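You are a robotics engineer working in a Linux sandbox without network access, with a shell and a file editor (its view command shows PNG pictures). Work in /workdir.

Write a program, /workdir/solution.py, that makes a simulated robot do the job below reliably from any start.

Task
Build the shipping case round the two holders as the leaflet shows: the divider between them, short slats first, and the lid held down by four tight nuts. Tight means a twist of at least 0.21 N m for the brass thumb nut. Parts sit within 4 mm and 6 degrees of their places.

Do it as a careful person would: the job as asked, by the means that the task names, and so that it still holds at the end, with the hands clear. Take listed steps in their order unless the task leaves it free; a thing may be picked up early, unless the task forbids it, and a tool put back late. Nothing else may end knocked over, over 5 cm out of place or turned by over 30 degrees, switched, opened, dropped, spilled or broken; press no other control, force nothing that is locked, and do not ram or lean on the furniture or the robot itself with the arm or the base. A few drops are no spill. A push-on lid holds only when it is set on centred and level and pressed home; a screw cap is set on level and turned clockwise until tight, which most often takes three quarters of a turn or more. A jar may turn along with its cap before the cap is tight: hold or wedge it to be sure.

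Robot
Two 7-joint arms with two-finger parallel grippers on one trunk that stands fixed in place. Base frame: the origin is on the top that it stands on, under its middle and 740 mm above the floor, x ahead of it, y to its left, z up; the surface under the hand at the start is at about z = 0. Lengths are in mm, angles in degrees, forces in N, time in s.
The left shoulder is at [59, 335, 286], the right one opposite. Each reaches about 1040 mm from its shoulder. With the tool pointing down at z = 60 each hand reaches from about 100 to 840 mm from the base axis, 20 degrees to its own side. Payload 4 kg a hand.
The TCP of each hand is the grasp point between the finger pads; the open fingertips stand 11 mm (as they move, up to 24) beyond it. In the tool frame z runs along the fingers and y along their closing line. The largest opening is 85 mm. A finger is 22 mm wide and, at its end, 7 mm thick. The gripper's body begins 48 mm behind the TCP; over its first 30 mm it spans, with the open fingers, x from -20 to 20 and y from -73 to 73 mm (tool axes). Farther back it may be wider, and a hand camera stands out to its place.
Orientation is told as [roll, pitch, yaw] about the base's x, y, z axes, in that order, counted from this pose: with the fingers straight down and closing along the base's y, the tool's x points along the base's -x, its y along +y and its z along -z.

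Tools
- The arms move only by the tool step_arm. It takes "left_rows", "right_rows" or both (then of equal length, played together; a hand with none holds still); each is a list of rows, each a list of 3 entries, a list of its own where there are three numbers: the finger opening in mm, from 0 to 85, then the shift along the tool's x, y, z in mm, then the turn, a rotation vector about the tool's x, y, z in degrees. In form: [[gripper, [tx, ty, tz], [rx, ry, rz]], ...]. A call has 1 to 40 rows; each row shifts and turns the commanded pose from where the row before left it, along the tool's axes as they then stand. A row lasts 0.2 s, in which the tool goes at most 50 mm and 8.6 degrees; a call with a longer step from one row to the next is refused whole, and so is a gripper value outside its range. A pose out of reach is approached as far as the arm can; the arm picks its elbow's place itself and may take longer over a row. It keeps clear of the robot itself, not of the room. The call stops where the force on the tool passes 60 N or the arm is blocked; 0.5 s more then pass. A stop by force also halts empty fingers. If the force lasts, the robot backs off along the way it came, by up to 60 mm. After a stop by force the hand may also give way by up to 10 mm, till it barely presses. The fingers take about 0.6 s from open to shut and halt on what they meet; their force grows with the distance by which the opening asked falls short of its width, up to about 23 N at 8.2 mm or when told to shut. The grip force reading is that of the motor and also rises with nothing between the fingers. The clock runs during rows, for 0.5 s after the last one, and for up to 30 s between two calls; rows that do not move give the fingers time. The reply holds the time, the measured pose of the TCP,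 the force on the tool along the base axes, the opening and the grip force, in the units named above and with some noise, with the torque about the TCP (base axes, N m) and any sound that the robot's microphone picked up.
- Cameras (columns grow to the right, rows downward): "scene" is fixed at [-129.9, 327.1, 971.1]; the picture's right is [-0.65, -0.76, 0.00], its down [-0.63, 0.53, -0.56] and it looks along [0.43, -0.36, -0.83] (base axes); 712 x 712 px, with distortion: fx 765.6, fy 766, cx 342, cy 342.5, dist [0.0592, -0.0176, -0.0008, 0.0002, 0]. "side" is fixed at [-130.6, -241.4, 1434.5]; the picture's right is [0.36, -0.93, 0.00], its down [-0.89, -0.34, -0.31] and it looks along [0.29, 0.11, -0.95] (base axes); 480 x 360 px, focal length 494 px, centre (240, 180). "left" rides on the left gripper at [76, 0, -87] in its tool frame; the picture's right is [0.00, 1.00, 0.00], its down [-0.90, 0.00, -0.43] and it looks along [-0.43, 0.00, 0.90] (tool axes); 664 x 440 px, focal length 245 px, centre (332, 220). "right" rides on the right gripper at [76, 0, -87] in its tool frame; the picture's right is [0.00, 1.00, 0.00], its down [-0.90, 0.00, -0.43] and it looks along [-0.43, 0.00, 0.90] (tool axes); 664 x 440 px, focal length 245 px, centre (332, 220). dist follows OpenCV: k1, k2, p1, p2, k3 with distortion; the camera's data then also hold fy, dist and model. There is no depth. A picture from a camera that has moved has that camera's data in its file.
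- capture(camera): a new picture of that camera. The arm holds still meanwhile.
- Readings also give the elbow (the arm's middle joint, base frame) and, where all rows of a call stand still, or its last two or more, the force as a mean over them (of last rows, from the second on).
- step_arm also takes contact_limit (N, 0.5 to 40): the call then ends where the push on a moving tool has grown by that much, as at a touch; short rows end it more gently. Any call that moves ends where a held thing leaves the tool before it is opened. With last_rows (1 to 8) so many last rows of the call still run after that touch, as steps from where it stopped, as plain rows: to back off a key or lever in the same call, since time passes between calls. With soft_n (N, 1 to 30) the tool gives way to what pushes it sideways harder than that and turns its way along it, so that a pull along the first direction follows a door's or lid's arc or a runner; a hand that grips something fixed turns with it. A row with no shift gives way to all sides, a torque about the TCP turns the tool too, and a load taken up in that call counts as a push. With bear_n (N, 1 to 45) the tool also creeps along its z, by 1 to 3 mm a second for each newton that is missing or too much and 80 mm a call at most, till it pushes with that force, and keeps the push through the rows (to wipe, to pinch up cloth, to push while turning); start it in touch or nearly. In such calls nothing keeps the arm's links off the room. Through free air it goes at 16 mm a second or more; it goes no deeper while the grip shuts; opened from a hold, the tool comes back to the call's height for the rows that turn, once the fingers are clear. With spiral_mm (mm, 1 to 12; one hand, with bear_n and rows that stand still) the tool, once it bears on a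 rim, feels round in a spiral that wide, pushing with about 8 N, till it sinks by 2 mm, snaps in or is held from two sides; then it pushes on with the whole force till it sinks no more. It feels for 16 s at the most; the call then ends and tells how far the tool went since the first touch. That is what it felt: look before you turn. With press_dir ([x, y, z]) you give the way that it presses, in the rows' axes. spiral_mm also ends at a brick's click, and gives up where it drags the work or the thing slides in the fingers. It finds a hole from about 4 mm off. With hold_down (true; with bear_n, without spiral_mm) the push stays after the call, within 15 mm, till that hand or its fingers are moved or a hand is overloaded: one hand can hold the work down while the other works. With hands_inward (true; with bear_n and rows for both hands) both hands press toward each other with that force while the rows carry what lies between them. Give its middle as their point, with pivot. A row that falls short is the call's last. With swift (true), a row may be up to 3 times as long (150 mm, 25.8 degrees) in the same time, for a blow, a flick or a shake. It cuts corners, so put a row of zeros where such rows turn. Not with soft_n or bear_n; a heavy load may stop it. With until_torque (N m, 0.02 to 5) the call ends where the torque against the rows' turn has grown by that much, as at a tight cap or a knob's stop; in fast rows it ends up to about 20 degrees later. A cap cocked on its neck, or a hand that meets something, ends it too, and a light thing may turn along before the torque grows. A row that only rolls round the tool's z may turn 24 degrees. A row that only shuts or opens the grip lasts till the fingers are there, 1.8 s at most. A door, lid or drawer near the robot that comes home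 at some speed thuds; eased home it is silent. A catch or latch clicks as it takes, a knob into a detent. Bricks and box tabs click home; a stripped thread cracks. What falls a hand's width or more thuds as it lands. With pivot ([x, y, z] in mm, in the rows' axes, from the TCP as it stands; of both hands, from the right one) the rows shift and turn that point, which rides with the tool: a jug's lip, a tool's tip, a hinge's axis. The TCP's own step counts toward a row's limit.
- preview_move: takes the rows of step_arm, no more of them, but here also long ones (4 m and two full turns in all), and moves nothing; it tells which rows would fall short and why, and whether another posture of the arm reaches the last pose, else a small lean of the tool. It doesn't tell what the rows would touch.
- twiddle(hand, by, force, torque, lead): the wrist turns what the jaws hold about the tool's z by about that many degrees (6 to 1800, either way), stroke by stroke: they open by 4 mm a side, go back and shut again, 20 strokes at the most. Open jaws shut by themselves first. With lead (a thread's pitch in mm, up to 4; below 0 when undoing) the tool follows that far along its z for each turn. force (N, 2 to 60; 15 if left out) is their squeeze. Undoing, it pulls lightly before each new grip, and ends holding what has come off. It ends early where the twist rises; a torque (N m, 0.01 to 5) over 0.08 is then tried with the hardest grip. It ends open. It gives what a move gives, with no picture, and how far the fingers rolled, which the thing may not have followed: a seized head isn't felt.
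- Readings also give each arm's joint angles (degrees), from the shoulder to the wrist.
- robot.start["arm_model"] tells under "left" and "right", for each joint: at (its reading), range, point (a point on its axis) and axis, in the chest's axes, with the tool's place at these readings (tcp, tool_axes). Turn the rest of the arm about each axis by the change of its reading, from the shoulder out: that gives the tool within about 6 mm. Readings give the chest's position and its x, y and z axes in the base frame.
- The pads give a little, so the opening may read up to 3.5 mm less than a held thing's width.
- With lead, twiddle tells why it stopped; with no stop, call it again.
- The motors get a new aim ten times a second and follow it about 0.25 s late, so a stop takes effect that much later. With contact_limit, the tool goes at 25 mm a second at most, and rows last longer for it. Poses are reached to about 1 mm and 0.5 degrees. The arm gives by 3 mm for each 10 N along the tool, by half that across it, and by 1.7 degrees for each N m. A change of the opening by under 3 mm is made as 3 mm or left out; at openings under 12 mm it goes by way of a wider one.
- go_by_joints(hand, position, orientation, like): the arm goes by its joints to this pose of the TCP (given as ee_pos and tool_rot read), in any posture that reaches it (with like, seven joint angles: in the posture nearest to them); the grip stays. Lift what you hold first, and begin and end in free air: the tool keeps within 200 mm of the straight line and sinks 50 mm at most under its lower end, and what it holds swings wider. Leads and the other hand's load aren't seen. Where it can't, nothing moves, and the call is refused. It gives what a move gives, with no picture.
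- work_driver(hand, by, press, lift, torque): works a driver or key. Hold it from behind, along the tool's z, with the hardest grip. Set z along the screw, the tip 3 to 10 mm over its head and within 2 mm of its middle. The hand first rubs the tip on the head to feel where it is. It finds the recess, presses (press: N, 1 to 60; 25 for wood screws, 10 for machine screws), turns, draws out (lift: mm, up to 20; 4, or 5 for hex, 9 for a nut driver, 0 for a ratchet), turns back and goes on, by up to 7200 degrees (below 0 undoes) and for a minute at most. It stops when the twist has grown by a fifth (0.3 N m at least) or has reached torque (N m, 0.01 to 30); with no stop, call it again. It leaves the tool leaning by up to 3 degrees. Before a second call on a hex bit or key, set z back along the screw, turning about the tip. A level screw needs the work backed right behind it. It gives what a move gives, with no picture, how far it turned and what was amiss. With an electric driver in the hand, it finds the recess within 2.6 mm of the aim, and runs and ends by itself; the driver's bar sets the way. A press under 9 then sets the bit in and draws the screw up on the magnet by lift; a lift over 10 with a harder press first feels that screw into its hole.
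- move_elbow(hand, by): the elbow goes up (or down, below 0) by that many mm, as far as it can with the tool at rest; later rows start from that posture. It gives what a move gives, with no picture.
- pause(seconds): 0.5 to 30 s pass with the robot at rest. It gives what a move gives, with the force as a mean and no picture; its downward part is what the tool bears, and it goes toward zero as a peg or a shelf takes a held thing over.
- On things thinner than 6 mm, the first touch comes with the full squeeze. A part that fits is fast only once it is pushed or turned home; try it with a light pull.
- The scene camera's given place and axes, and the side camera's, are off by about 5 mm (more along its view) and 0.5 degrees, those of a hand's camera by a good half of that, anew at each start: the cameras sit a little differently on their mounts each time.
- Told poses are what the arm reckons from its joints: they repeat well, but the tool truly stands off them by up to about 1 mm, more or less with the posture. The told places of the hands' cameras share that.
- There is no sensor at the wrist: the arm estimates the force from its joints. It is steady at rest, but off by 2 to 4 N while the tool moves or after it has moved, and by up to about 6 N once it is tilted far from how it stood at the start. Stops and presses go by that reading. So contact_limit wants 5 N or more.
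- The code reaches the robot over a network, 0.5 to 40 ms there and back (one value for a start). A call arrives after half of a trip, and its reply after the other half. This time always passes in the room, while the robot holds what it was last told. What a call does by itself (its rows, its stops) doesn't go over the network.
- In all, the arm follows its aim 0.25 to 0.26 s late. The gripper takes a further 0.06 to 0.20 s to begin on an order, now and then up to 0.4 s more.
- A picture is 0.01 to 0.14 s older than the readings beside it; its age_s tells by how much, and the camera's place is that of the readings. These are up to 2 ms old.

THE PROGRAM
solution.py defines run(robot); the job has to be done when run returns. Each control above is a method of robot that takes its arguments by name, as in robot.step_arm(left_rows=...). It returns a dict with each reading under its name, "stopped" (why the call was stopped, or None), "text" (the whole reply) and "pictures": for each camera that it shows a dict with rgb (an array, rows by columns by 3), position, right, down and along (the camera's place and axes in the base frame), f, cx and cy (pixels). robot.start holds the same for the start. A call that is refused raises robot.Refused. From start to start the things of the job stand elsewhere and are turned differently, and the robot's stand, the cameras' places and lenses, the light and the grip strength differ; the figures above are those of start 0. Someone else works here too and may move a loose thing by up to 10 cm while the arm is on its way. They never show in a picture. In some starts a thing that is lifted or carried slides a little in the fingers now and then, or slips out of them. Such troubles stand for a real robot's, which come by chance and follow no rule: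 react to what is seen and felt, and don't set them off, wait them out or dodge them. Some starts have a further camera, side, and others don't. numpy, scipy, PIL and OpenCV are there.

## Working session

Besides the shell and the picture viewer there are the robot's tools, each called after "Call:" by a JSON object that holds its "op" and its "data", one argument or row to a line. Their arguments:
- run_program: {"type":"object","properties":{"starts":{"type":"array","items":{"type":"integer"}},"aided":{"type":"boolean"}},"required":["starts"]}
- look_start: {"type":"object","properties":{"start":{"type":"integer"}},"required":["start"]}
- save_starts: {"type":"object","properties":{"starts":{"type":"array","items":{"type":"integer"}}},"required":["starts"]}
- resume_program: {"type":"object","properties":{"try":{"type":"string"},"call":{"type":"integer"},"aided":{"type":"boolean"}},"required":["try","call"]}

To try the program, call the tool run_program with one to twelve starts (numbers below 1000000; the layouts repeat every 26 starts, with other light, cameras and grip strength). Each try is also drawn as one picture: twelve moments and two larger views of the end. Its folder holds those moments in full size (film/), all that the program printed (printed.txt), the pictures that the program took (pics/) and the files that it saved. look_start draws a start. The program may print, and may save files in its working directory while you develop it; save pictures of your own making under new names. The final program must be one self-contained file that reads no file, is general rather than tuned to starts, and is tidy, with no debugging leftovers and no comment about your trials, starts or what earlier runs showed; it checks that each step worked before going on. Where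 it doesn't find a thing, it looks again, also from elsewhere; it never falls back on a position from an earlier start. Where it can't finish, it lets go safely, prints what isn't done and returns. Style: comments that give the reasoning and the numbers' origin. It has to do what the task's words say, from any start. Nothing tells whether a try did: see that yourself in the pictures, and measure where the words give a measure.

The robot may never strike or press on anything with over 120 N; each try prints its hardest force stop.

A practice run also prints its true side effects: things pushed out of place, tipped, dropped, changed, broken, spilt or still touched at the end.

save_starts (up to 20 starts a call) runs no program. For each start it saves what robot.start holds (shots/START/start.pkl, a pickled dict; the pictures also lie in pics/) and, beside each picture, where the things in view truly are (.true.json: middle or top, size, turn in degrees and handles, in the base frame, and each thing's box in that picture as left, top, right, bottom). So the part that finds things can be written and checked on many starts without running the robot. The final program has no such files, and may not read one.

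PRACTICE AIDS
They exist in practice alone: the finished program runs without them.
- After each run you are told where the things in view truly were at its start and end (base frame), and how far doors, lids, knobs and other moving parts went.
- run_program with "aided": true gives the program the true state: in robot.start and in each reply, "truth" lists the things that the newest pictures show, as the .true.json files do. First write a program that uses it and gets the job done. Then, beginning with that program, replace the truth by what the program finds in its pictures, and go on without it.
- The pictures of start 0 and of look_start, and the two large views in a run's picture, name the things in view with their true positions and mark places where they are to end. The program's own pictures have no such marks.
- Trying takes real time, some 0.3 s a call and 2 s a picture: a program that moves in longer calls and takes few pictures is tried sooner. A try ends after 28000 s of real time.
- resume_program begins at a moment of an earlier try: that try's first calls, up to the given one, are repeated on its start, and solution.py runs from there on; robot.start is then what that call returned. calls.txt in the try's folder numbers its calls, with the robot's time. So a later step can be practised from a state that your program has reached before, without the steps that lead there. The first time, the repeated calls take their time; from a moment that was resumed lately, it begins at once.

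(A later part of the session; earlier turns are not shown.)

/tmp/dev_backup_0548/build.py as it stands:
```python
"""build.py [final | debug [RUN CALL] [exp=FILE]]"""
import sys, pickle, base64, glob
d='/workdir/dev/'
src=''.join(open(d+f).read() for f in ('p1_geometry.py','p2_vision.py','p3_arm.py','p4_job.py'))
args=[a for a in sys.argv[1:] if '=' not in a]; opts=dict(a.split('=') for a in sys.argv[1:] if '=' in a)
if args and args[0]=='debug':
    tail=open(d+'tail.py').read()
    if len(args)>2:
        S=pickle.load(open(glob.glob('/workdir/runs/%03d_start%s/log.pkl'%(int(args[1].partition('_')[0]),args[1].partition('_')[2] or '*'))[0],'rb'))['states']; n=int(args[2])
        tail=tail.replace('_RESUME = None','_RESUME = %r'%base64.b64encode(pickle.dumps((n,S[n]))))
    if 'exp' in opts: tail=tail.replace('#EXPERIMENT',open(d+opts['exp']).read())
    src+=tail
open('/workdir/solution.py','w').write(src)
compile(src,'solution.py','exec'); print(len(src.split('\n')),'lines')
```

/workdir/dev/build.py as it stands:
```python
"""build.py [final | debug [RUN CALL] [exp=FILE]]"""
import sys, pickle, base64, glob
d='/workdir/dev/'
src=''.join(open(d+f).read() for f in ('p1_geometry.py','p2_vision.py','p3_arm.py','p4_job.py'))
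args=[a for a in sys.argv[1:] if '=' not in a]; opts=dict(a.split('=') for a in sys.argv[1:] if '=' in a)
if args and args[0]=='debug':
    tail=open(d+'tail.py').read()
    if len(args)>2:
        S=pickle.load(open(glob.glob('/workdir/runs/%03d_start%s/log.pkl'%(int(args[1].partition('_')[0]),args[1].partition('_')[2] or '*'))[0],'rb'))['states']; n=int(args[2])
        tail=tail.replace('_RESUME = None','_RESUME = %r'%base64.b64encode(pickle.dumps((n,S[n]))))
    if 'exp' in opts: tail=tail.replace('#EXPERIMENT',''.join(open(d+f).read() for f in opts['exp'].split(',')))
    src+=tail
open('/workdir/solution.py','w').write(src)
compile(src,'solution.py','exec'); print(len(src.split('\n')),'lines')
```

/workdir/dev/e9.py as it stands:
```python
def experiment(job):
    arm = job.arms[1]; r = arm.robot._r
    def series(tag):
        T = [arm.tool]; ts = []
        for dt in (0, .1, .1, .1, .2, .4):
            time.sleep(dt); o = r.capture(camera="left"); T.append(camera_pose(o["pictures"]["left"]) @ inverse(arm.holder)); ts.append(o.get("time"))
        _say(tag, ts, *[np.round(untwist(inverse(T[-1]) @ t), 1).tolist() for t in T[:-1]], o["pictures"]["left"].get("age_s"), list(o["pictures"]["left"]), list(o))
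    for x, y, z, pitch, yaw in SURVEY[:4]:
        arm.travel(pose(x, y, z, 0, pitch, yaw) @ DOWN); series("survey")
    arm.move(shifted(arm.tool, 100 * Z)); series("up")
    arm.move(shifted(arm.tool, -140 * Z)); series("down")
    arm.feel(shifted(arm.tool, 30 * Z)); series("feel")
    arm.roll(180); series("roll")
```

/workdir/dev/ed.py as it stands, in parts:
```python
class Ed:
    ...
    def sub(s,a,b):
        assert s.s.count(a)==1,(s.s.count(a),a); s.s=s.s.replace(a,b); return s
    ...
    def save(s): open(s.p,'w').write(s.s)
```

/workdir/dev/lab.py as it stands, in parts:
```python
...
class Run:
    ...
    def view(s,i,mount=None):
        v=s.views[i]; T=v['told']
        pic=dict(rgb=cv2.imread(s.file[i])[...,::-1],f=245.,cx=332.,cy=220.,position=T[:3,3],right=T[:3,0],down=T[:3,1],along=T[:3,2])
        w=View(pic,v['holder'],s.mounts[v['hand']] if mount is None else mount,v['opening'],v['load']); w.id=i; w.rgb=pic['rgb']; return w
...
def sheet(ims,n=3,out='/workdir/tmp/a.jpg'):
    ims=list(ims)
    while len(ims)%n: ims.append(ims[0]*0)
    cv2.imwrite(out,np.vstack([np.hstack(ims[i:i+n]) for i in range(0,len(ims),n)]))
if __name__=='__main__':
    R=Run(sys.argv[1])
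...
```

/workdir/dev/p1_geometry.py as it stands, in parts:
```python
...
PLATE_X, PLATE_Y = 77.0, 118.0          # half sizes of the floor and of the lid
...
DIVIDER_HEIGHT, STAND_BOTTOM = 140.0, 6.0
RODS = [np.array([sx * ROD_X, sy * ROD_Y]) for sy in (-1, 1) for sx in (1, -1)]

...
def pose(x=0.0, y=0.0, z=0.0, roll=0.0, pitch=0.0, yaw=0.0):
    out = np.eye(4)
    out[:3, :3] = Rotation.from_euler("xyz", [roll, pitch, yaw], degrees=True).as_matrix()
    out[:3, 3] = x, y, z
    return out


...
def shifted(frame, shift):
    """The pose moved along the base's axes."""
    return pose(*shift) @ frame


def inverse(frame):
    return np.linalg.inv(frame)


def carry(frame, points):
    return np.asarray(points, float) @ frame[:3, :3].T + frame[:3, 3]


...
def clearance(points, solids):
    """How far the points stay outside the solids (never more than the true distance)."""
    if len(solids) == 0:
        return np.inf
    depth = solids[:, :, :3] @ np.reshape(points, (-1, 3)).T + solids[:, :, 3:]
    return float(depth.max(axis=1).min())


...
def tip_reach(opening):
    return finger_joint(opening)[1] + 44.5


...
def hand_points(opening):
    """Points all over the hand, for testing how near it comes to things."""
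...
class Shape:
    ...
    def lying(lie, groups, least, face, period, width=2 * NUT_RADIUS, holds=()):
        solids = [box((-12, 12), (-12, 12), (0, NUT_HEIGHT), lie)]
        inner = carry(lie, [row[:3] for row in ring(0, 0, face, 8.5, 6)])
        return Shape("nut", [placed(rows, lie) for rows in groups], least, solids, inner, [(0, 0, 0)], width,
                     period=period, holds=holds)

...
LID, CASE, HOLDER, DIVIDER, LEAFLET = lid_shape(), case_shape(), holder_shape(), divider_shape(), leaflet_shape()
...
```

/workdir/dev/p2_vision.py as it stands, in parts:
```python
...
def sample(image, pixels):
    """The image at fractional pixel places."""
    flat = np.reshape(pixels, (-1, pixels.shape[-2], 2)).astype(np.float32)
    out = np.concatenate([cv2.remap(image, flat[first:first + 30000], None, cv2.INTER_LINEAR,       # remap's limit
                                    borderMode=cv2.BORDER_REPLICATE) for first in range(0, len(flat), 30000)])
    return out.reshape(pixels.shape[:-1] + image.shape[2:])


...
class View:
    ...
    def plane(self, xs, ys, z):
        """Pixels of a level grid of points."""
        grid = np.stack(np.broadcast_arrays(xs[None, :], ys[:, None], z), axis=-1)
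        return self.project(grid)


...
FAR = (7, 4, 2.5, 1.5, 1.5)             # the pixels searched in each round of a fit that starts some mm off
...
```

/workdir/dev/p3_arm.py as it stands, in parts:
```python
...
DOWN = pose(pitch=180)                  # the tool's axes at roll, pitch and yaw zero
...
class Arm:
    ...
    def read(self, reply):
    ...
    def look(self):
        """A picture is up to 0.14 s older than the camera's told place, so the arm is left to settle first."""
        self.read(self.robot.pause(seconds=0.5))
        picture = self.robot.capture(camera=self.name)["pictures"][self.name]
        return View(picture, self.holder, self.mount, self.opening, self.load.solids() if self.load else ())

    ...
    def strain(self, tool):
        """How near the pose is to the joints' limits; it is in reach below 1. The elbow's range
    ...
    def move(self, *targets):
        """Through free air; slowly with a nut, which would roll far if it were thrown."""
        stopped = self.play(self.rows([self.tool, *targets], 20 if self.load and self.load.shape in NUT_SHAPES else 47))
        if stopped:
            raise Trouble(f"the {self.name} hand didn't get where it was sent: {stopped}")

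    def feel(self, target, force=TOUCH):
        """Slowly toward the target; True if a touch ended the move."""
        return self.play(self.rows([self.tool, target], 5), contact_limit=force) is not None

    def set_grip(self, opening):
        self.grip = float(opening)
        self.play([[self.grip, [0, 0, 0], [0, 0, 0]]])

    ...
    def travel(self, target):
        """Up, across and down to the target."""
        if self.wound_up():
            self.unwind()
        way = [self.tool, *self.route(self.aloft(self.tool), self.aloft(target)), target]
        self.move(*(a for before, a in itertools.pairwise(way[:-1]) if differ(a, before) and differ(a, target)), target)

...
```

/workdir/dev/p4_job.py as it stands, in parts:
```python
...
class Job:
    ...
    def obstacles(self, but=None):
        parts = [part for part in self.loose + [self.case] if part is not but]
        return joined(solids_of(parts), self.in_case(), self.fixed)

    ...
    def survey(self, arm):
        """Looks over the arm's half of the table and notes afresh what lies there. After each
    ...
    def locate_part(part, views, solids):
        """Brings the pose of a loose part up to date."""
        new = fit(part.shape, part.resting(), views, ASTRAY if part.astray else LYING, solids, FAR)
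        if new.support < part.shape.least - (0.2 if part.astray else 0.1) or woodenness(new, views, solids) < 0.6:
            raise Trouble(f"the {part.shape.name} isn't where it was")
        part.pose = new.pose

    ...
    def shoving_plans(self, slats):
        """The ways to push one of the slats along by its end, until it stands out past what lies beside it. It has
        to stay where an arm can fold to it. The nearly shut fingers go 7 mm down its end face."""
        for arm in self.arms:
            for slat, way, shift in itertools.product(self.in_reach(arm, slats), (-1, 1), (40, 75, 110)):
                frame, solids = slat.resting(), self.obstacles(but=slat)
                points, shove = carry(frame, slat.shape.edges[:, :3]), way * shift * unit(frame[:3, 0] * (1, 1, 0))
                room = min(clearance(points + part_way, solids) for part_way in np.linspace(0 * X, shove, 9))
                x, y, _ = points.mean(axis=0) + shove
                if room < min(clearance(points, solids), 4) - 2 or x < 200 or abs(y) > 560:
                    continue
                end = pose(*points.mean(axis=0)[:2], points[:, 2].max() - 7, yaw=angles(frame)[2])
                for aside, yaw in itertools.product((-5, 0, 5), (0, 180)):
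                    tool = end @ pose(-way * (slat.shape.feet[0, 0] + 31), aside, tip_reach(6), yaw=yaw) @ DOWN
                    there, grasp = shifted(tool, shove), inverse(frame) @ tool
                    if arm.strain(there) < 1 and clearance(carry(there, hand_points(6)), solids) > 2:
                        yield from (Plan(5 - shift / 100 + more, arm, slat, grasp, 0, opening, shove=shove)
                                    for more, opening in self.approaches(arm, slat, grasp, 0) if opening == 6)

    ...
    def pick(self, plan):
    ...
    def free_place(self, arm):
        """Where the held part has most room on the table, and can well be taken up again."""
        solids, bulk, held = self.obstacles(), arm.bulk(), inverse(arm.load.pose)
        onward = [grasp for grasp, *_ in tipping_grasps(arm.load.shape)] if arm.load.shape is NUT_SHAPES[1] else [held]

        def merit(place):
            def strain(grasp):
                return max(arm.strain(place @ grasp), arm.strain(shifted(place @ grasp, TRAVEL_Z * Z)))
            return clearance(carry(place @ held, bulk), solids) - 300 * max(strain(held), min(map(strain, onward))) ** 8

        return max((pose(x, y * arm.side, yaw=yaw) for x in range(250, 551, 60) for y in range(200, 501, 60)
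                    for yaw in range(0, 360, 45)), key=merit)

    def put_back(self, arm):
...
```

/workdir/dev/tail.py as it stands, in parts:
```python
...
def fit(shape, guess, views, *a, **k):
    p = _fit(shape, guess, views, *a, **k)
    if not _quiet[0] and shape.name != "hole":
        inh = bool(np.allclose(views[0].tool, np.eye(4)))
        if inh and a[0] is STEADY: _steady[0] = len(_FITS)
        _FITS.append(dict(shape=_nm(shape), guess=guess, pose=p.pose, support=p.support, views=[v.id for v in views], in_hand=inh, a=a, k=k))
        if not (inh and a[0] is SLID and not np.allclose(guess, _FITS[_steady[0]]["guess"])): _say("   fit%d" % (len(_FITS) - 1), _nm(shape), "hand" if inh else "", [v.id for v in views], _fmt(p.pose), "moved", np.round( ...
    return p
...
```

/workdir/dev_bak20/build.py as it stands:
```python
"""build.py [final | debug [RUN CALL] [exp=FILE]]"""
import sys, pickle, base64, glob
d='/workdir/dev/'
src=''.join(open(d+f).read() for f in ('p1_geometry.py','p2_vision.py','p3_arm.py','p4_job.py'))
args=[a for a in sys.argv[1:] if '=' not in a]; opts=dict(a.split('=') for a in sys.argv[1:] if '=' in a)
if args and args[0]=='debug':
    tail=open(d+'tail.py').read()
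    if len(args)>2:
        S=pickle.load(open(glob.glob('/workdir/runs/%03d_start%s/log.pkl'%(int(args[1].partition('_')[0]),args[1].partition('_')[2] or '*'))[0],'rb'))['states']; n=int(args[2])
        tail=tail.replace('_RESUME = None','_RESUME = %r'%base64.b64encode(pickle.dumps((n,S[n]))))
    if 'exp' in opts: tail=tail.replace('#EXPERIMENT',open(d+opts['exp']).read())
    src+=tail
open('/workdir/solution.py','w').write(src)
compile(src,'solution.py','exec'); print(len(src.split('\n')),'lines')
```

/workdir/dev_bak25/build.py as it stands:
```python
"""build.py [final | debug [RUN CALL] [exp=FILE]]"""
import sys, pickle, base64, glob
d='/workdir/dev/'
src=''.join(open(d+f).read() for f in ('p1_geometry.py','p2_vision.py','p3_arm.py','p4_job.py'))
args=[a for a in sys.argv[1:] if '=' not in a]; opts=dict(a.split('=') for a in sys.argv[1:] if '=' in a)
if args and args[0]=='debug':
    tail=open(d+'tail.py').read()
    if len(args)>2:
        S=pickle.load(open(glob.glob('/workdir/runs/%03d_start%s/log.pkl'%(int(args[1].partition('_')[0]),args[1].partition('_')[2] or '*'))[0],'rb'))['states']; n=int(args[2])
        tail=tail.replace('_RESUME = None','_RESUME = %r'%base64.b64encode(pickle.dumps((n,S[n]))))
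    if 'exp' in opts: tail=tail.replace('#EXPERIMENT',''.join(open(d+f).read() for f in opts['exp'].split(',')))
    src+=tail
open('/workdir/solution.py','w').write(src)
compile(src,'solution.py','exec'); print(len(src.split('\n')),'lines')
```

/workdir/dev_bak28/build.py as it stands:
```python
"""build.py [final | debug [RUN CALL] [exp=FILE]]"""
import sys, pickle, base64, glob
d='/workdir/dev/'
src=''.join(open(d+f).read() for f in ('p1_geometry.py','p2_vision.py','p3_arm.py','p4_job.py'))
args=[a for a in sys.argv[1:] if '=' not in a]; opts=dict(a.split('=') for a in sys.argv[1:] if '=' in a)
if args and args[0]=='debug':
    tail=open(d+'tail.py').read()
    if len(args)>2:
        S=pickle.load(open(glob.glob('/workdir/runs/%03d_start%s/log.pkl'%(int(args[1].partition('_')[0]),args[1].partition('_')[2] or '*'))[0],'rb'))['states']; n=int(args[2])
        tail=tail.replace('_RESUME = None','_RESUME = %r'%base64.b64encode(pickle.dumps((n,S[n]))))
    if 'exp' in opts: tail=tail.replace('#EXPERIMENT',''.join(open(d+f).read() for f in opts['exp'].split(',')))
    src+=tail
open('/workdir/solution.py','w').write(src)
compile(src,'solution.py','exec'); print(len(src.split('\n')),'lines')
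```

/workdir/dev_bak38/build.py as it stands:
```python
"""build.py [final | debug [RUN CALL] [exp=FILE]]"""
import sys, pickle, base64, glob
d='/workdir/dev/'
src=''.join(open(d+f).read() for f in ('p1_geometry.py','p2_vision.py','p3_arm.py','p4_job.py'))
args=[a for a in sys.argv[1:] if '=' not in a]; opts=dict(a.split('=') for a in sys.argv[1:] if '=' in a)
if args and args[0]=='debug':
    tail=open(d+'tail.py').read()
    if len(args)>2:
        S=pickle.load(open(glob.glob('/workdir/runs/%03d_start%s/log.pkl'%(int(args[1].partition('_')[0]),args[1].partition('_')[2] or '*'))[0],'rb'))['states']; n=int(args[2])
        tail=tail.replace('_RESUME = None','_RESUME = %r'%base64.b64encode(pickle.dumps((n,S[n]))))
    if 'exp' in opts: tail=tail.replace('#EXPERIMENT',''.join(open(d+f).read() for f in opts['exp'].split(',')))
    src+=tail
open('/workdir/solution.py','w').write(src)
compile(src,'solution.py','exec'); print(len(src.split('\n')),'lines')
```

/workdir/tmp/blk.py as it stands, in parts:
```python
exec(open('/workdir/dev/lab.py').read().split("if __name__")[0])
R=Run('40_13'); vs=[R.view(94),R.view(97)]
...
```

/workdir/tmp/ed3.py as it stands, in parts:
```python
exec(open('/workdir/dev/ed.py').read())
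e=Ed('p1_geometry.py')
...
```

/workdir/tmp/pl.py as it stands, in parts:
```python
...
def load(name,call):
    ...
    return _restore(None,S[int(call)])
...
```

Call:
{"op": "run_program", "data": {
  "starts": [31,30]
}}

```text
start 31: the program ran to its end; ended at 324 s after 255 calls; force stops 0; side effects: none; picture: runs/043_start31/film.png
truly, at the start (base frame, mm): case floor middle [405.0, -10.0, 99.0], turned -90.0 degrees; short slat middle [222.0, -173.0, 14.0], turned 12.0 degrees; short slat middle [251.0, -258.0, 14.0], turned 1.0 degrees; long slat middle [307.0, 177.0, 14.0], turned -1.0 degrees; long slat middle [290.0, 224.0, 14.0], turned -6.0 degrees; short slat middle [245.0, -302.0, 14.0], turned -1.0 degrees; short slat middle [225.0, -344.0, 14.0], turned 5.0 degrees; long slat middle [259.0, 277.0, 14.0], turned -1.0 degrees; long slat middle [313.0, 323.0, 14.0], turned 1.0 degrees; short slat middle [268.0, -400.0, 14.0], turned -3.0 degrees; short slat middle [205.0, -471.0, 14.0], turned 1.0 degrees; long slat middle [247.0, 364.0, 14.0], turned -3.0 degrees; long slat middle [289.0, 439.0, 14.0], turned -2.0 degrees; waxed holder middle [412.0, -218.0, 79.0], turned -17.0 degrees; waxed holder middle [506.0, -378.0, 79.0], turned -90.0 degrees; card divider middle [479.0, 255.0, 76.0], turned -111.0 degrees
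truly, at the end (base frame, mm): case floor middle [405.0, -10.0, 99.0], turned -90.0 degrees; short slat middle [406.0, 94.0, 26.0], turned -180.0 degrees; short slat middle [405.0, -114.0, 26.0], turned 0.0 degrees; long slat middle [468.0, -11.0, 53.0], turned 90.0 degrees; long slat middle [344.0, -11.0, 53.0], turned 90.0 degrees; short slat middle [245.0, -302.0, 14.0], turned -1.0 degrees; short slat middle [225.0, -344.0, 14.0], turned 5.0 degrees; long slat middle [259.0, 277.0, 14.0], turned -1.0 degrees; long slat middle [313.0, 323.0, 14.0], turned 1.0 degrees; short slat middle [268.0, -400.0, 14.0], turned -3.0 degrees; short slat middle [205.0, -471.0, 14.0], turned 1.0 degrees; long slat middle [247.0, 364.0, 14.0], turned -3.0 degrees; long slat middle [289.0, 439.0, 14.0], turned -2.0 degrees; waxed holder middle [406.0, -56.0, 91.0], turned 90.0 degrees; waxed holder middle [405.0, 36.0, 91.0], turned -90.0 degrees; card divider middle [405.0, -10.0, 82.0], turned -180.0 degrees
end: real 252 s, robot 322 s, 255 calls, 17 steps left

start 30: the program ran to its end; ended at 385 s after 295 calls; force stops 0; side effects: none; picture: runs/043_start30/film.png
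truly, at the start (base frame, mm): case floor middle [405.0, -60.0, 99.0], turned -90.0 degrees; short slat middle [241.0, -255.0, 14.0], turned 3.0 degrees; short slat middle [206.0, -301.0, 14.0], turned 2.0 degrees; long slat middle [263.0, 86.0, 14.0], turned -1.0 degrees; long slat middle [297.0, 155.0, 14.0], turned -12.0 degrees; short slat middle [207.0, -345.0, 14.0], turned 4.0 degrees; short slat middle [252.0, -392.0, 14.0], turned 0.0 degrees; long slat middle [300.0, 223.0, 14.0], turned 0.0 degrees; long slat middle [239.0, 276.0, 14.0], turned -2.0 degrees; short slat middle [236.0, -429.0, 14.0], turned 3.0 degrees; short slat middle [194.0, -496.0, 14.0], turned -12.0 degrees; long slat middle [272.0, 328.0, 14.0], turned -1.0 degrees; long slat middle [330.0, 406.0, 14.0], turned -5.0 degrees; waxed holder middle [408.0, -236.0, 79.0], turned -88.0 degrees; waxed holder middle [401.0, -405.0, 79.0], turned -105.0 degrees; card divider middle [515.0, 220.0, 76.0], turned -65.0 degrees
truly, at the end (base frame, mm): case floor middle [404.0, -59.0, 99.0], turned -90.0 degrees; short slat middle [190.0, -241.0, 14.0], turned 3.0 degrees; short slat middle [402.0, 43.0, 26.0], turned 180.0 degrees; long slat middle [263.0, 86.0, 14.0], turned -1.0 degrees; long slat middle [466.0, -59.0, 53.0], turned 90.0 degrees; short slat middle [405.0, -163.0, 26.0], turned 0.0 degrees; short slat middle [252.0, -392.0, 14.0], turned 0.0 degrees; long slat middle [342.0, -59.0, 53.0], turned 90.0 degrees; long slat middle [239.0, 276.0, 14.0], turned -2.0 degrees; short slat middle [236.0, -429.0, 14.0], turned 3.0 degrees; short slat middle [194.0, -496.0, 14.0], turned -12.0 degrees; long slat middle [272.0, 328.0, 14.0], turned -1.0 degrees; long slat middle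 [330.0, 406.0, 14.0], turned -5.0 degrees; waxed holder middle [404.0, -12.0, 91.0], turned -90.0 degrees; waxed holder middle [403.0, -106.0, 91.0], turned -90.0 degrees; card divider middle [404.0, -60.0, 82.0], turned 0.0 degrees
Looking again: the short slat isn't where it was.
end: real 292 s, robot 384 s, 295 calls, 17 steps left
```

```bash
cd /workdir && cat > dev/e13.py <<'E'
# practice only: lays the divider flat and tries to pinch it across a corner
def experiment(job):
    job.survey(job.arms[0]); job.survey(job.arms[1])
    plan = job.plan(job.steps[0]); job.pick(plan); arm = plan.arm
    place = pose(500, 430 * arm.side, 6, roll=-25 * arm.side)
    tool = min((place @ pose(yaw=y) @ inverse(arm.load.pose) for y in (0, 180)), key=arm.strain)
    arm.travel(tool); arm.load = None; arm.set_grip(60); arm.move(shifted(arm.tool, 100 * Z))
    arm.slipped_at = arm.tool[:2, 3]; job.survey(arm)
    part = job.lying(DIVIDER)[0]
    for width, skew in ((66, 45), (50, 45), (66, 45)):
        mid = carry(part.pose, (0, 0, 70)); long = part.pose[:3, 2]
        flat = pose(mid[0], mid[1], 0, yaw=np.degrees(np.arctan2(long[1], long[0])))
        tools = []
        for sx, sy, yaw in itertools.product((-1, 1), (-1, 1), (0, 180)):
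            t = flat @ pose(70 * sx, 50 * sy, yaw=np.degrees(np.arctan2(sy, sx))) @ pose(11 - width / 2, 0, 1.0 + tip_reach(width), yaw=yaw) @ DOWN
            tools.append((min(clearance(carry(t, hand_points(80)), job.obstacles(but=part)), 20) - 30 * arm.strain(t) ** 6, len(tools), t))
        t = max(tools)[2]; grasp = inverse(part.pose) @ t
        arm.grip = width + 14.0; arm.travel(shifted(t, 42 * Z)); job.locate_part(part, [arm.look()], job.obstacles(but=part))
        t[:2, 3] = (part.pose @ grasp)[:2, 3]
        arm.feel(t); arm.look()
        for w in (width - 2, width - 6, width - 10):
            arm.set_grip(w); arm.robot.pause(seconds=1); arm.look(); print("asked", w, "has", arm.opening)
        arm.move(shifted(arm.tool, 60 * Z)); arm.look(); print("lifted", arm.opening)
        arm.robot.pause(seconds=5); arm.look(); print("later", arm.opening)
        arm.feel(t); arm.set_grip(80); arm.move(shifted(arm.tool, 120 * Z))
        part.pose = fit(DIVIDER, part.pose, [arm.look()], (10, 1, 10, 1, 8, 1), reaches=(20, 14, 10, *FAR)).pose
E
python3 dev/build.py debug exp=e13.py
```

```text
2055 lines
```

Call:
{"op": "run_program", "data": {
  "starts": [13]
}}

```text
start 13: the program ran to its end; ended at 162 s after 91 calls; force stops 0; side effects: none; picture: runs/044_start13/film.png
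truly, at the start (base frame, mm): case floor middle [405.0, -60.0, 99.0], turned -90.0 degrees; short slat middle [211.0, -230.0, 14.0], turned -15.0 degrees; short slat middle [248.0, -298.0, 14.0], turned -5.0 degrees; long slat middle [267.0, 118.0, 14.0], turned -2.0 degrees; long slat middle [286.0, 176.0, 14.0], turned 6.0 degrees; short slat middle [232.0, -343.0, 14.0], turned -2.0 degrees; short slat middle [199.0, -400.0, 14.0], turned 3.0 degrees; long slat middle [300.0, 223.0, 14.0], turned 0.0 degrees; long slat middle [297.0, 271.0, 14.0], turned -2.0 degrees; short slat middle [237.0, -449.0, 14.0], turned 1.0 degrees; short slat middle [237.0, -525.0, 14.0], turned 18.0 degrees; long slat middle [291.0, 332.0, 14.0], turned 0.0 degrees; long slat middle [270.0, 389.0, 14.0], turned -4.0 degrees; waxed holder middle [415.0, -250.0, 79.0], turned -74.0 degrees; waxed holder middle [498.0, -388.0, 79.0], turned -76.0 degrees; card divider middle [457.0, 127.0, 76.0], turned -79.0 degrees
truly, at the end (base frame, mm): case floor middle [405.0, -60.0, 99.0], turned -90.0 degrees; short slat middle [211.0, -230.0, 14.0], turned -15.0 degrees; short slat middle [248.0, -298.0, 14.0], turned -5.0 degrees; long slat middle [267.0, 118.0, 14.0], turned -2.0 degrees; long slat middle [286.0, 176.0, 14.0], turned 6.0 degrees; short slat middle [232.0, -343.0, 14.0], turned -2.0 degrees; short slat middle [199.0, -400.0, 14.0], turned 3.0 degrees; long slat middle [300.0, 223.0, 14.0], turned 0.0 degrees; long slat middle [297.0, 271.0, 14.0], turned -2.0 degrees; short slat middle [237.0, -449.0, 14.0], turned 1.0 degrees; short slat middle [237.0, -525.0, 14.0], turned 18.0 degrees; long slat middle [291.0, 332.0, 14.0], turned 0.0 degrees; long slat middle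 [270.0, 389.0, 14.0], turned -4.0 degrees; waxed holder middle [415.0, -250.0, 79.0], turned -74.0 degrees; waxed holder middle [498.0, -388.0, 79.0], turned -76.0 degrees; card divider middle [462.0, 467.0, 3.0], turned 0.0 degrees
Traceback (most recent call last):
  File "solution.py", line 2048, in run
    experiment(job)
    ~~~~~~~~~~^^^^^
  File "solution.py", line 2031, in experiment
    arm.grip = width + 14.0; arm.travel(shifted(t, 42 * Z)); job.locate_part(part, [arm.look()], job.obstacles(but=part))
                                                             ~~~~~~~~~~~~~~~^^^^^^^^^^^^^^^^^^^^^^^^^^^^^^^^^^^^^^^^^^^^^
  File "solution.py", line 1307, in locate_part
    raise Trouble(f"the {part.shape.name} isn't where it was")
<run_path>.Trouble: the divider isn't where it was
end: real 122 s, robot 161 s, 91 calls, 24 steps left
```

```bash
cd /workdir && grep -n "astray\|fit\|TROUBLE" runs/044_start13/log.txt | tail -4 | cut -c1-200; python3 dev/lab.py 44_13 $(grep -o "fit[0-9]* div" runs/044_start13/log.txt | tail -1 | tr -dc 0-9)
```

```text
40:   fit3 divider  [47, 44] (457.2 128.1 5.6 | 0.0 -0.1 101.0) moved [0.4, 0.1, -0.4, 0.0, -0.1, 0.0] s0.92
66:   astray divider 5.7s (499.2 576.6 2.8 | -90.0 -0.3 -179.9)s0.82
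68:   fit4 divider  [91] (499.5 576.6 3.0 | -89.9 -0.3 180.0) moved [-0.4, -0.2, 0.0, 0.0, 0.1, 0.0] s0.08
69:!! TROUBLE the divider isn't where it was
```

View /workdir/tmp/a.jpg

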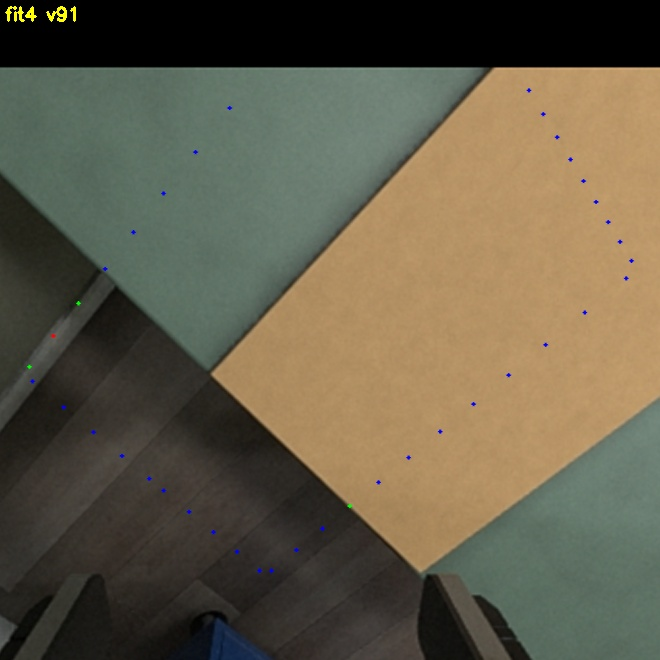

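```bash
cd /workdir && cat > tmp/edge.py <<'E'
exec(open('/workdir/dev/lab.py').read().split("if __name__")[0])
import re
ims=[]
for name in ('40_13','40_15','40_8','40_10','39_1','39_3'):
    R=Run(name); vs=[R.view(i) for i in sorted(R.views)[:12]]
    cy=float(re.search(r'   case \(\S+ (\S+)',open(R.dir+'/log.txt').read()).group(1))
    xs,ys=np.arange(0,760,2.5),np.arange(-800,800,2.5)
    L=[]
    for v in vs:
        px=v.plane(xs,ys,0); L.append(np.ma.array(sample(v.image,px),mask=np.repeat((sample(v.free,px)<1)[...,None],3,2)))
    im=np.ascontiguousarray(np.ma.median(np.ma.stack(L),axis=0).filled(0).astype(np.uint8).transpose(1,0,2)[::-1,::-1,::-1])
    for y in (cy-600,cy+600): c=int((800-y)/2.5); cv2.line(im,(c,0),(c,60),(0,0,255),1); cv2.line(im,(c,240),(c,300),(0,0,255),1)
    cv2.putText(im,'%s case y %.0f'%(name,cy),(200,15),0,.5,(0,255,255),1); ims.append(im)
sheet(ims,2)
E
python3 tmp/edge.py; grep -h -m1 "   case (" runs/03[678]*/log.txt | cut -c1-22 | tr '\n' ' '
```

```text
   case (405.1 40.2 -1    case (405.7 89.5 -0    case (398.1 -77.5 -    case (401.4 -115.2     case (405.5 -109.9     case (397.5 6.1 -1.    case (404.9 90.4 -1    case (401.8 -24.5 0    case (405.1 -60.2 -    case (404.9 -9.3 -0    case (404.5 -9.9 -1    case (404.8 -59.4 -    case (405.4 -10.1 0    case (405.4 90.1 -0    case (404.7 -110.1     case (398.5 -101.9     case (401.4 7.1 -0.    case (404.6 -60.1 -    case (394.6 84.4 -0    case (404.3 -110.2     case (398.9 -110.3     case (404.4 76.0 -0    case (394.2 -105.9     case (404.3 89.9 -0    case (399.2 -90.5 -    case (404.1 -9.6 -1    case (405.2 40.8 0.    case (405.0 90.2 0.    case (398.4 -78.2 -    case (400.9 -114.9     case (403.9 -108.0     case (397.3 6.4 -0.    case (406.4 89.4 0.    case (401.1 -24.9 0    case (404.8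 -59.6 -    case (405.2 -9.3 -0 
```

View /workdir/tmp/a.jpg

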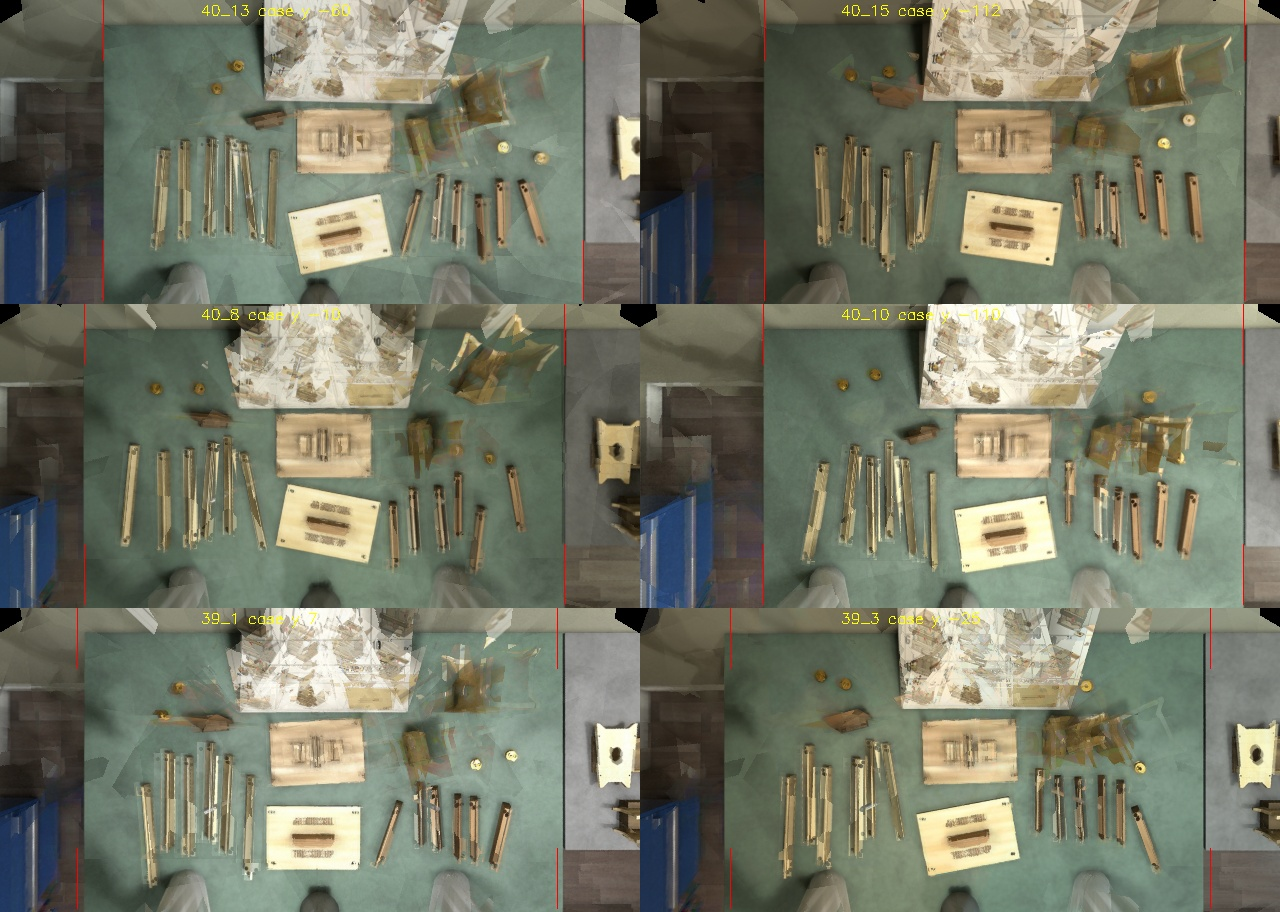

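```bash
cd /workdir && python3 - <<'E'
exec(open('/workdir/dev/ed.py').read())
Ed('p1_geometry.py').sub('''RODS = [np.array''','''TABLE_Y = 580.0                         # the table is 1200 wide, and the case stands within 20 of its middle
RODS = [np.array''').save()
Ed('p4_job.py').sub('''        return max((pose(x, y * arm.side, yaw=yaw) for x in range(250, 551, 60) for y in range(200, 501, 60)
                    for yaw in range(0, 360, 45)), key=merit)
''','''        ys = self.case.pose[1, 3] + arm.side * np.linspace(200, TABLE_Y - PLATE_Y, 6)
        return max((pose(x, y, yaw=yaw) for x in range(250, 551, 60) for y in ys for yaw in range(0, 360, 45)),
                   key=merit)
''').sub('''                x, y, _ = points.mean(axis=0) + shove
                if room < min(clearance(points, solids), 4) - 2 or x < 200 or abs(y) > 560:
''','''                x, y, _ = (points + shove - self.case.pose[1, 3] * Y).T
                if room < min(clearance(points, solids), 4) - 2 or x.mean() < 200 or np.abs(y).max() > TABLE_Y:
''').sub('''It has
        to stay where an arm can fold to it. The''','''It has
        to stay on the table, where an arm can fold to it. The''').save()
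s=open('dev/e13.py').read()
a=s.index('    job.survey(job.arms[0])'); b=s.index('    arm.slipped_at')
open('dev/e13b.py','w').write(s[:a]+'    arm = job.arms[1]\n'+s[b:])
E
python3 dev/build.py debug 44_13 91 exp=e13b.py
```

```text
2053 lines
```

Call:
{"op": "resume_program", "data": {
  "try": "044_start13",
  "call": 91
}}

```text
start 13: the program ran to its end; ended at 331 s after 123 calls; force stops 0; side effects: none; picture: runs/045_start13/film.png
truly, at the start (base frame, mm): case floor middle [405.0, -60.0, 99.0], turned -90.0 degrees; short slat middle [211.0, -230.0, 14.0], turned -15.0 degrees; short slat middle [248.0, -298.0, 14.0], turned -5.0 degrees; long slat middle [267.0, 118.0, 14.0], turned -2.0 degrees; long slat middle [286.0, 176.0, 14.0], turned 6.0 degrees; short slat middle [232.0, -343.0, 14.0], turned -2.0 degrees; short slat middle [199.0, -400.0, 14.0], turned 3.0 degrees; long slat middle [300.0, 223.0, 14.0], turned 0.0 degrees; long slat middle [297.0, 271.0, 14.0], turned -2.0 degrees; short slat middle [237.0, -449.0, 14.0], turned 1.0 degrees; short slat middle [237.0, -525.0, 14.0], turned 18.0 degrees; long slat middle [291.0, 332.0, 14.0], turned 0.0 degrees; long slat middle [270.0, 389.0, 14.0], turned -4.0 degrees; waxed holder middle [415.0, -250.0, 79.0], turned -74.0 degrees; waxed holder middle [498.0, -388.0, 79.0], turned -76.0 degrees; card divider middle [457.0, 127.0, 76.0], turned -79.0 degrees
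truly, at the end (base frame, mm): case floor middle [405.0, -60.0, 99.0], turned -90.0 degrees; short slat middle [211.0, -230.0, 14.0], turned -15.0 degrees; short slat middle [248.0, -298.0, 14.0], turned -5.0 degrees; long slat middle [267.0, 118.0, 14.0], turned -2.0 degrees; long slat middle [286.0, 176.0, 14.0], turned 6.0 degrees; short slat middle [232.0, -343.0, 14.0], turned -2.0 degrees; short slat middle [199.0, -400.0, 14.0], turned 3.0 degrees; long slat middle [300.0, 223.0, 14.0], turned 0.0 degrees; long slat middle [297.0, 271.0, 14.0], turned -2.0 degrees; short slat middle [237.0, -449.0, 14.0], turned 1.0 degrees; short slat middle [237.0, -525.0, 14.0], turned 18.0 degrees; long slat middle [291.0, 332.0, 14.0], turned 0.0 degrees; long slat middle [270.0, 389.0, 14.0], turned -4.0 degrees; waxed holder middle [415.0, -250.0, 79.0], turned -74.0 degrees; waxed holder middle [498.0, -388.0, 79.0], turned -76.0 degrees; card divider middle [446.0, 486.0, 3.0], turned 1.0 degrees
asked 64 has 64.5
asked 60 has 60.5
asked 56 has 56.5
lifted 56.5
later 56.5
asked 48 has 48.3
asked 44 has 44.3
asked 40 has 40.3
lifted 40.3
later 40.3
asked 64 has 64.5
asked 60 has 60.5
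asked 56 has 55.2
lifted 55.2
later 55.2
end: real 191 s, robot 330 s, 214 calls, 24 steps left
```

```bash
cd /workdir && grep -A70 astray runs/045_start13/log.txt | sed 's/q \[.*//' | cut -c1-200; python3 dev/lab.py 45_13 v $(python3 - <<'E'
import pickle
d=pickle.load(open('/workdir/runs/045_start13/log.pkl','rb'))
v=[v['id'] for v in d['views']][-24:]; print(v[1],v[4],v[5],v[17],v[20],v[21])
E
)
```

```text
   astray divider 5.9s (460.6 537.3 3.0 | -90.0 -0.3 -179.4)s0.83
#128 t234.7 r9.1 step_arm left {'left_rows': 30} [496.4, 413.1, 60.7] [-0.1, -0.2, 135.8] F [-0.9, 0.6, 0.6] M [-0.4, -0.17, -0.12] w 80.4 g0 
   fit0 divider  [130] (460.8 539.4 2.8 | -90.1 0.0 -179.7) moved [-0.3, 0.2, -2.1, -0.1, 0.2, 0.4] s0.61
#131 t238.3 r1.2 step_arm left {'left_rows': 10, 'contact_limit': 8} [495.3, 415.2, 18.4] [0.3, 0.1, 135.2] F [0.3, 0.6, 1.8] M [-0.24, -0.11, -0.04] w 80.4 g0 
#134 t240.3 r0.5 step_arm left {'left_rows': 1} [495.5, 415.5, 18.8] [0.2, 0.1, 135.2] F [0.3, 0.6, 1.6] M [-0.24, -0.1, -0.04] w 64.5 g0 
#138 t243.8 r0.6 step_arm left {'left_rows': 1} [495.5, 415.5, 18.8] [0.2, 0.1, 135.2] F [-0.2, -0.5, 1.6] M [-0.06, -0.17, -0.04] w 60.5 g0 
#142 t247.3 r0.6 step_arm left {'left_rows': 1} [496.1, 415.3, 19.6] [0.1, 0.1, 135.2] F [0.3, -1.1, 2.0] M [-0.02, -0.06, -0.14] w 56.5 g1 
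#146 t251.0 r0.7 step_arm left {'left_rows': 3} [495.5, 415.5, 79.5] [0.1, 0.1, 135.2] F [0.2, 0.2, -2.0] M [-0.16, 0.09, -0.1] w 56.5 g0 
#152 t261.9 r1.4 step_arm left {'left_rows': 14, 'contact_limit': 8} [495.9, 414.9, 19.8] [-0.1, -0.2, 135.7] F [0.1, 0.2, 3.1] M [-0.44, -0.01, 0.0] w 56.5 g1 
#153 t263.1 r0.8 step_arm left {'left_rows': 1} [495.7, 415.1, 18.8] [0.0, -0.2, 135.8] F [0.0, 0.6, -1.3] M [-0.35, 0.06, -0.01] w 80.4 g0 
#154 t264.4 r0.6 step_arm left {'left_rows': 4} [495.3, 415.6, 139.3] [-0.1, -0.1, 135.8] F [-0.9, 0.4, -1.4] M [-0.15, -0.12, -0.06] w 80.4 g0 
   fit1 divider  [156] (457.6 544.2 2.4 | -90.2 0.1 179.0) moved [3.2, 0.4, -4.8, -0.1, 1.3, 0.1] s0.65
#157 t267.6 r1.0 step_arm left {'left_rows': 8} [496.1, 413.0, 63.6] [-0.1, 0.2, 133.8] F [-1.5, 0.3, 0.4] M [-0.35, -0.25, 0.08] w 64.5 g0 
   fit2 divider  [159] (457.9 545.9 2.7 | -90.0 0.0 179.0) moved [-0.3, -0.3, -1.7, 0.1, 0.0, -0.1] s0.62
#160 t271.2 r1.2 step_arm left {'left_rows': 10, 'contact_limit': 8} [495.3, 415.2, 21.6] [0.2, -0.2, 133.9] F [-0.6, 0.3, 0.7] M [-0.21, 0.08, 0.13] w 64.5 g0 
#163 t273.1 r0.4 step_arm left {'left_rows': 1} [495.3, 415.2, 21.6] [0.1, -0.2, 133.9] F [-0.6, 0.4, 0.6] M [-0.22, 0.08, 0.13] w 48.3 g0 
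#167 t276.6 r0.8 step_arm left {'left_rows': 1} [495.5, 415.3, 22.0] [0.1, -0.1, 133.9] F [-1.0, 1.0, 1.3] M [-0.34, -0.12, 0.09] w 44.3 g0 
#171 t280.6 r0.8 step_arm left {'left_rows': 1} [495.3, 414.8, 22.3] [0.0, 0.0, 133.9] F [-0.3, -0.6, 2.2] M [-0.17, 0.13, -0.07] w 40.3 g1 
#175 t284.4 r0.5 step_arm left {'left_rows': 3} [495.3, 414.7, 82.5] [-0.1, 0.0, 133.9] F [-1.1, 0.3, -1.0] M [-0.22, -0.18, -0.14] w 40.3 g0 
#181 t295.1 r1.6 step_arm left {'left_rows': 13, 'contact_limit': 8} [495.4, 415.5, 22.4] [0.0, -0.1, 133.9] F [0.5, 0.8, 2.3] M [-0.14, 0.18, -0.01] w 40.3 g0 
#182 t296.2 r0.5 step_arm left {'left_rows': 1} [495.2, 415.5, 21.3] [0.0, 0.0, 134.2] F [-1.7, 0.4, 0.6] M [-0.11, -0.15, -0.08] w 80.4 g0 
#183 t297.5 r0.6 step_arm left {'left_rows': 4} [495.2, 415.1, 142.0] [-0.1, 0.0, 134.2] F [0.7, -0.3, -0.3] M [-0.36, 0.15, 0.05] w 80.4 g0 
   fit3 divider  [185] (450.6 550.1 2.4 | -90.2 0.1 180.0) moved [7.4, 0.3, -4.1, -0.1, -1.0, 0.1] s0.64
#186 t301.0 r1.1 step_arm left {'left_rows': 9} [484.6, 425.8, 60.0] [0.1, 0.0, 135.1] F [-0.2, 0.5, -0.6] M [-0.26, 0.11, -0.07] w 80.4 g0 
   fit4 divider  [188] (451.2 552.0 2.6 | -90.5 -0.4 179.6) moved [-0.6, -0.2, -1.9, -0.3, 0.4, -0.6] s0.57
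#189 t304.5 r1.1 step_arm left {'left_rows': 10, 'contact_limit': 8} [485.2, 427.5, 18.4] [0.0, 0.0, 135.1] F [-1.1, -1.2, -0.2] M [0.04, -0.12, 0.01] w 80.4 g0 
#192 t306.7 r0.5 step_arm left {'left_rows': 1} [485.2, 427.6, 18.5] [0.0, 0.0, 134.6] F [-0.2, 0.1, -0.2] M [-0.15, 0.07, 0.04] w 64.5 g0 
#196 t310.2 r0.5 step_arm left {'left_rows': 1} [485.3, 427.6, 18.7] [0.0, 0.0, 134.6] F [-0.9, -0.1, 0.3] M [-0.12, 0.01, 0.03] w 60.5 g0 
#200 t313.7 r0.5 step_arm left {'left_rows': 1} [485.0, 427.2, 20.0] [0.0, 0.0, 134.6] F [-1.2, -0.5, 2.0] M [-0.14, -0.09, 0.04] w 55.2 g0 
#204 t317.4 r0.6 step_arm left {'left_rows': 3} [484.7, 427.2, 78.6] [0.0, 0.0, 134.6] F [-2.6, 0.3, 0.1] M [-0.4, -0.36, -0.19] w 55.2 g0 
#210 t328.2 r1.5 step_arm left {'left_rows': 13, 'contact_limit': 8} [485.4, 427.4, 19.8] [0.0, 0.0, 135.1] F [-0.4, 0.9, 2.7] M [-0.53, 0.04, 0.09] w 55.2 g0 
#211 t329.1 r0.4 step_arm left {'left_rows': 1} [485.0, 427.2, 18.3] [0.0, 0.0, 135.1] F [-0.4, -1.5, -0.2] M [0.02, -0.1, 0.17] w 80.4 g0 
#212 t330.4 r0.6 step_arm left {'left_rows': 4} [485.3, 427.8, 138.7] [-0.1, 0.1, 135.2] F [-1.1, 0.1, -0.5] M [-0.21, -0.02, -0.12] w 80.4 g0 
   fit5 divider  [214] (444.7 556.1 2.2 | -90.3 -0.0 -179.4) moved [6.5, 0.4, -4.0, 0.2, -1.0, 0.4] s0.65
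== call 214 real 191s: end
```

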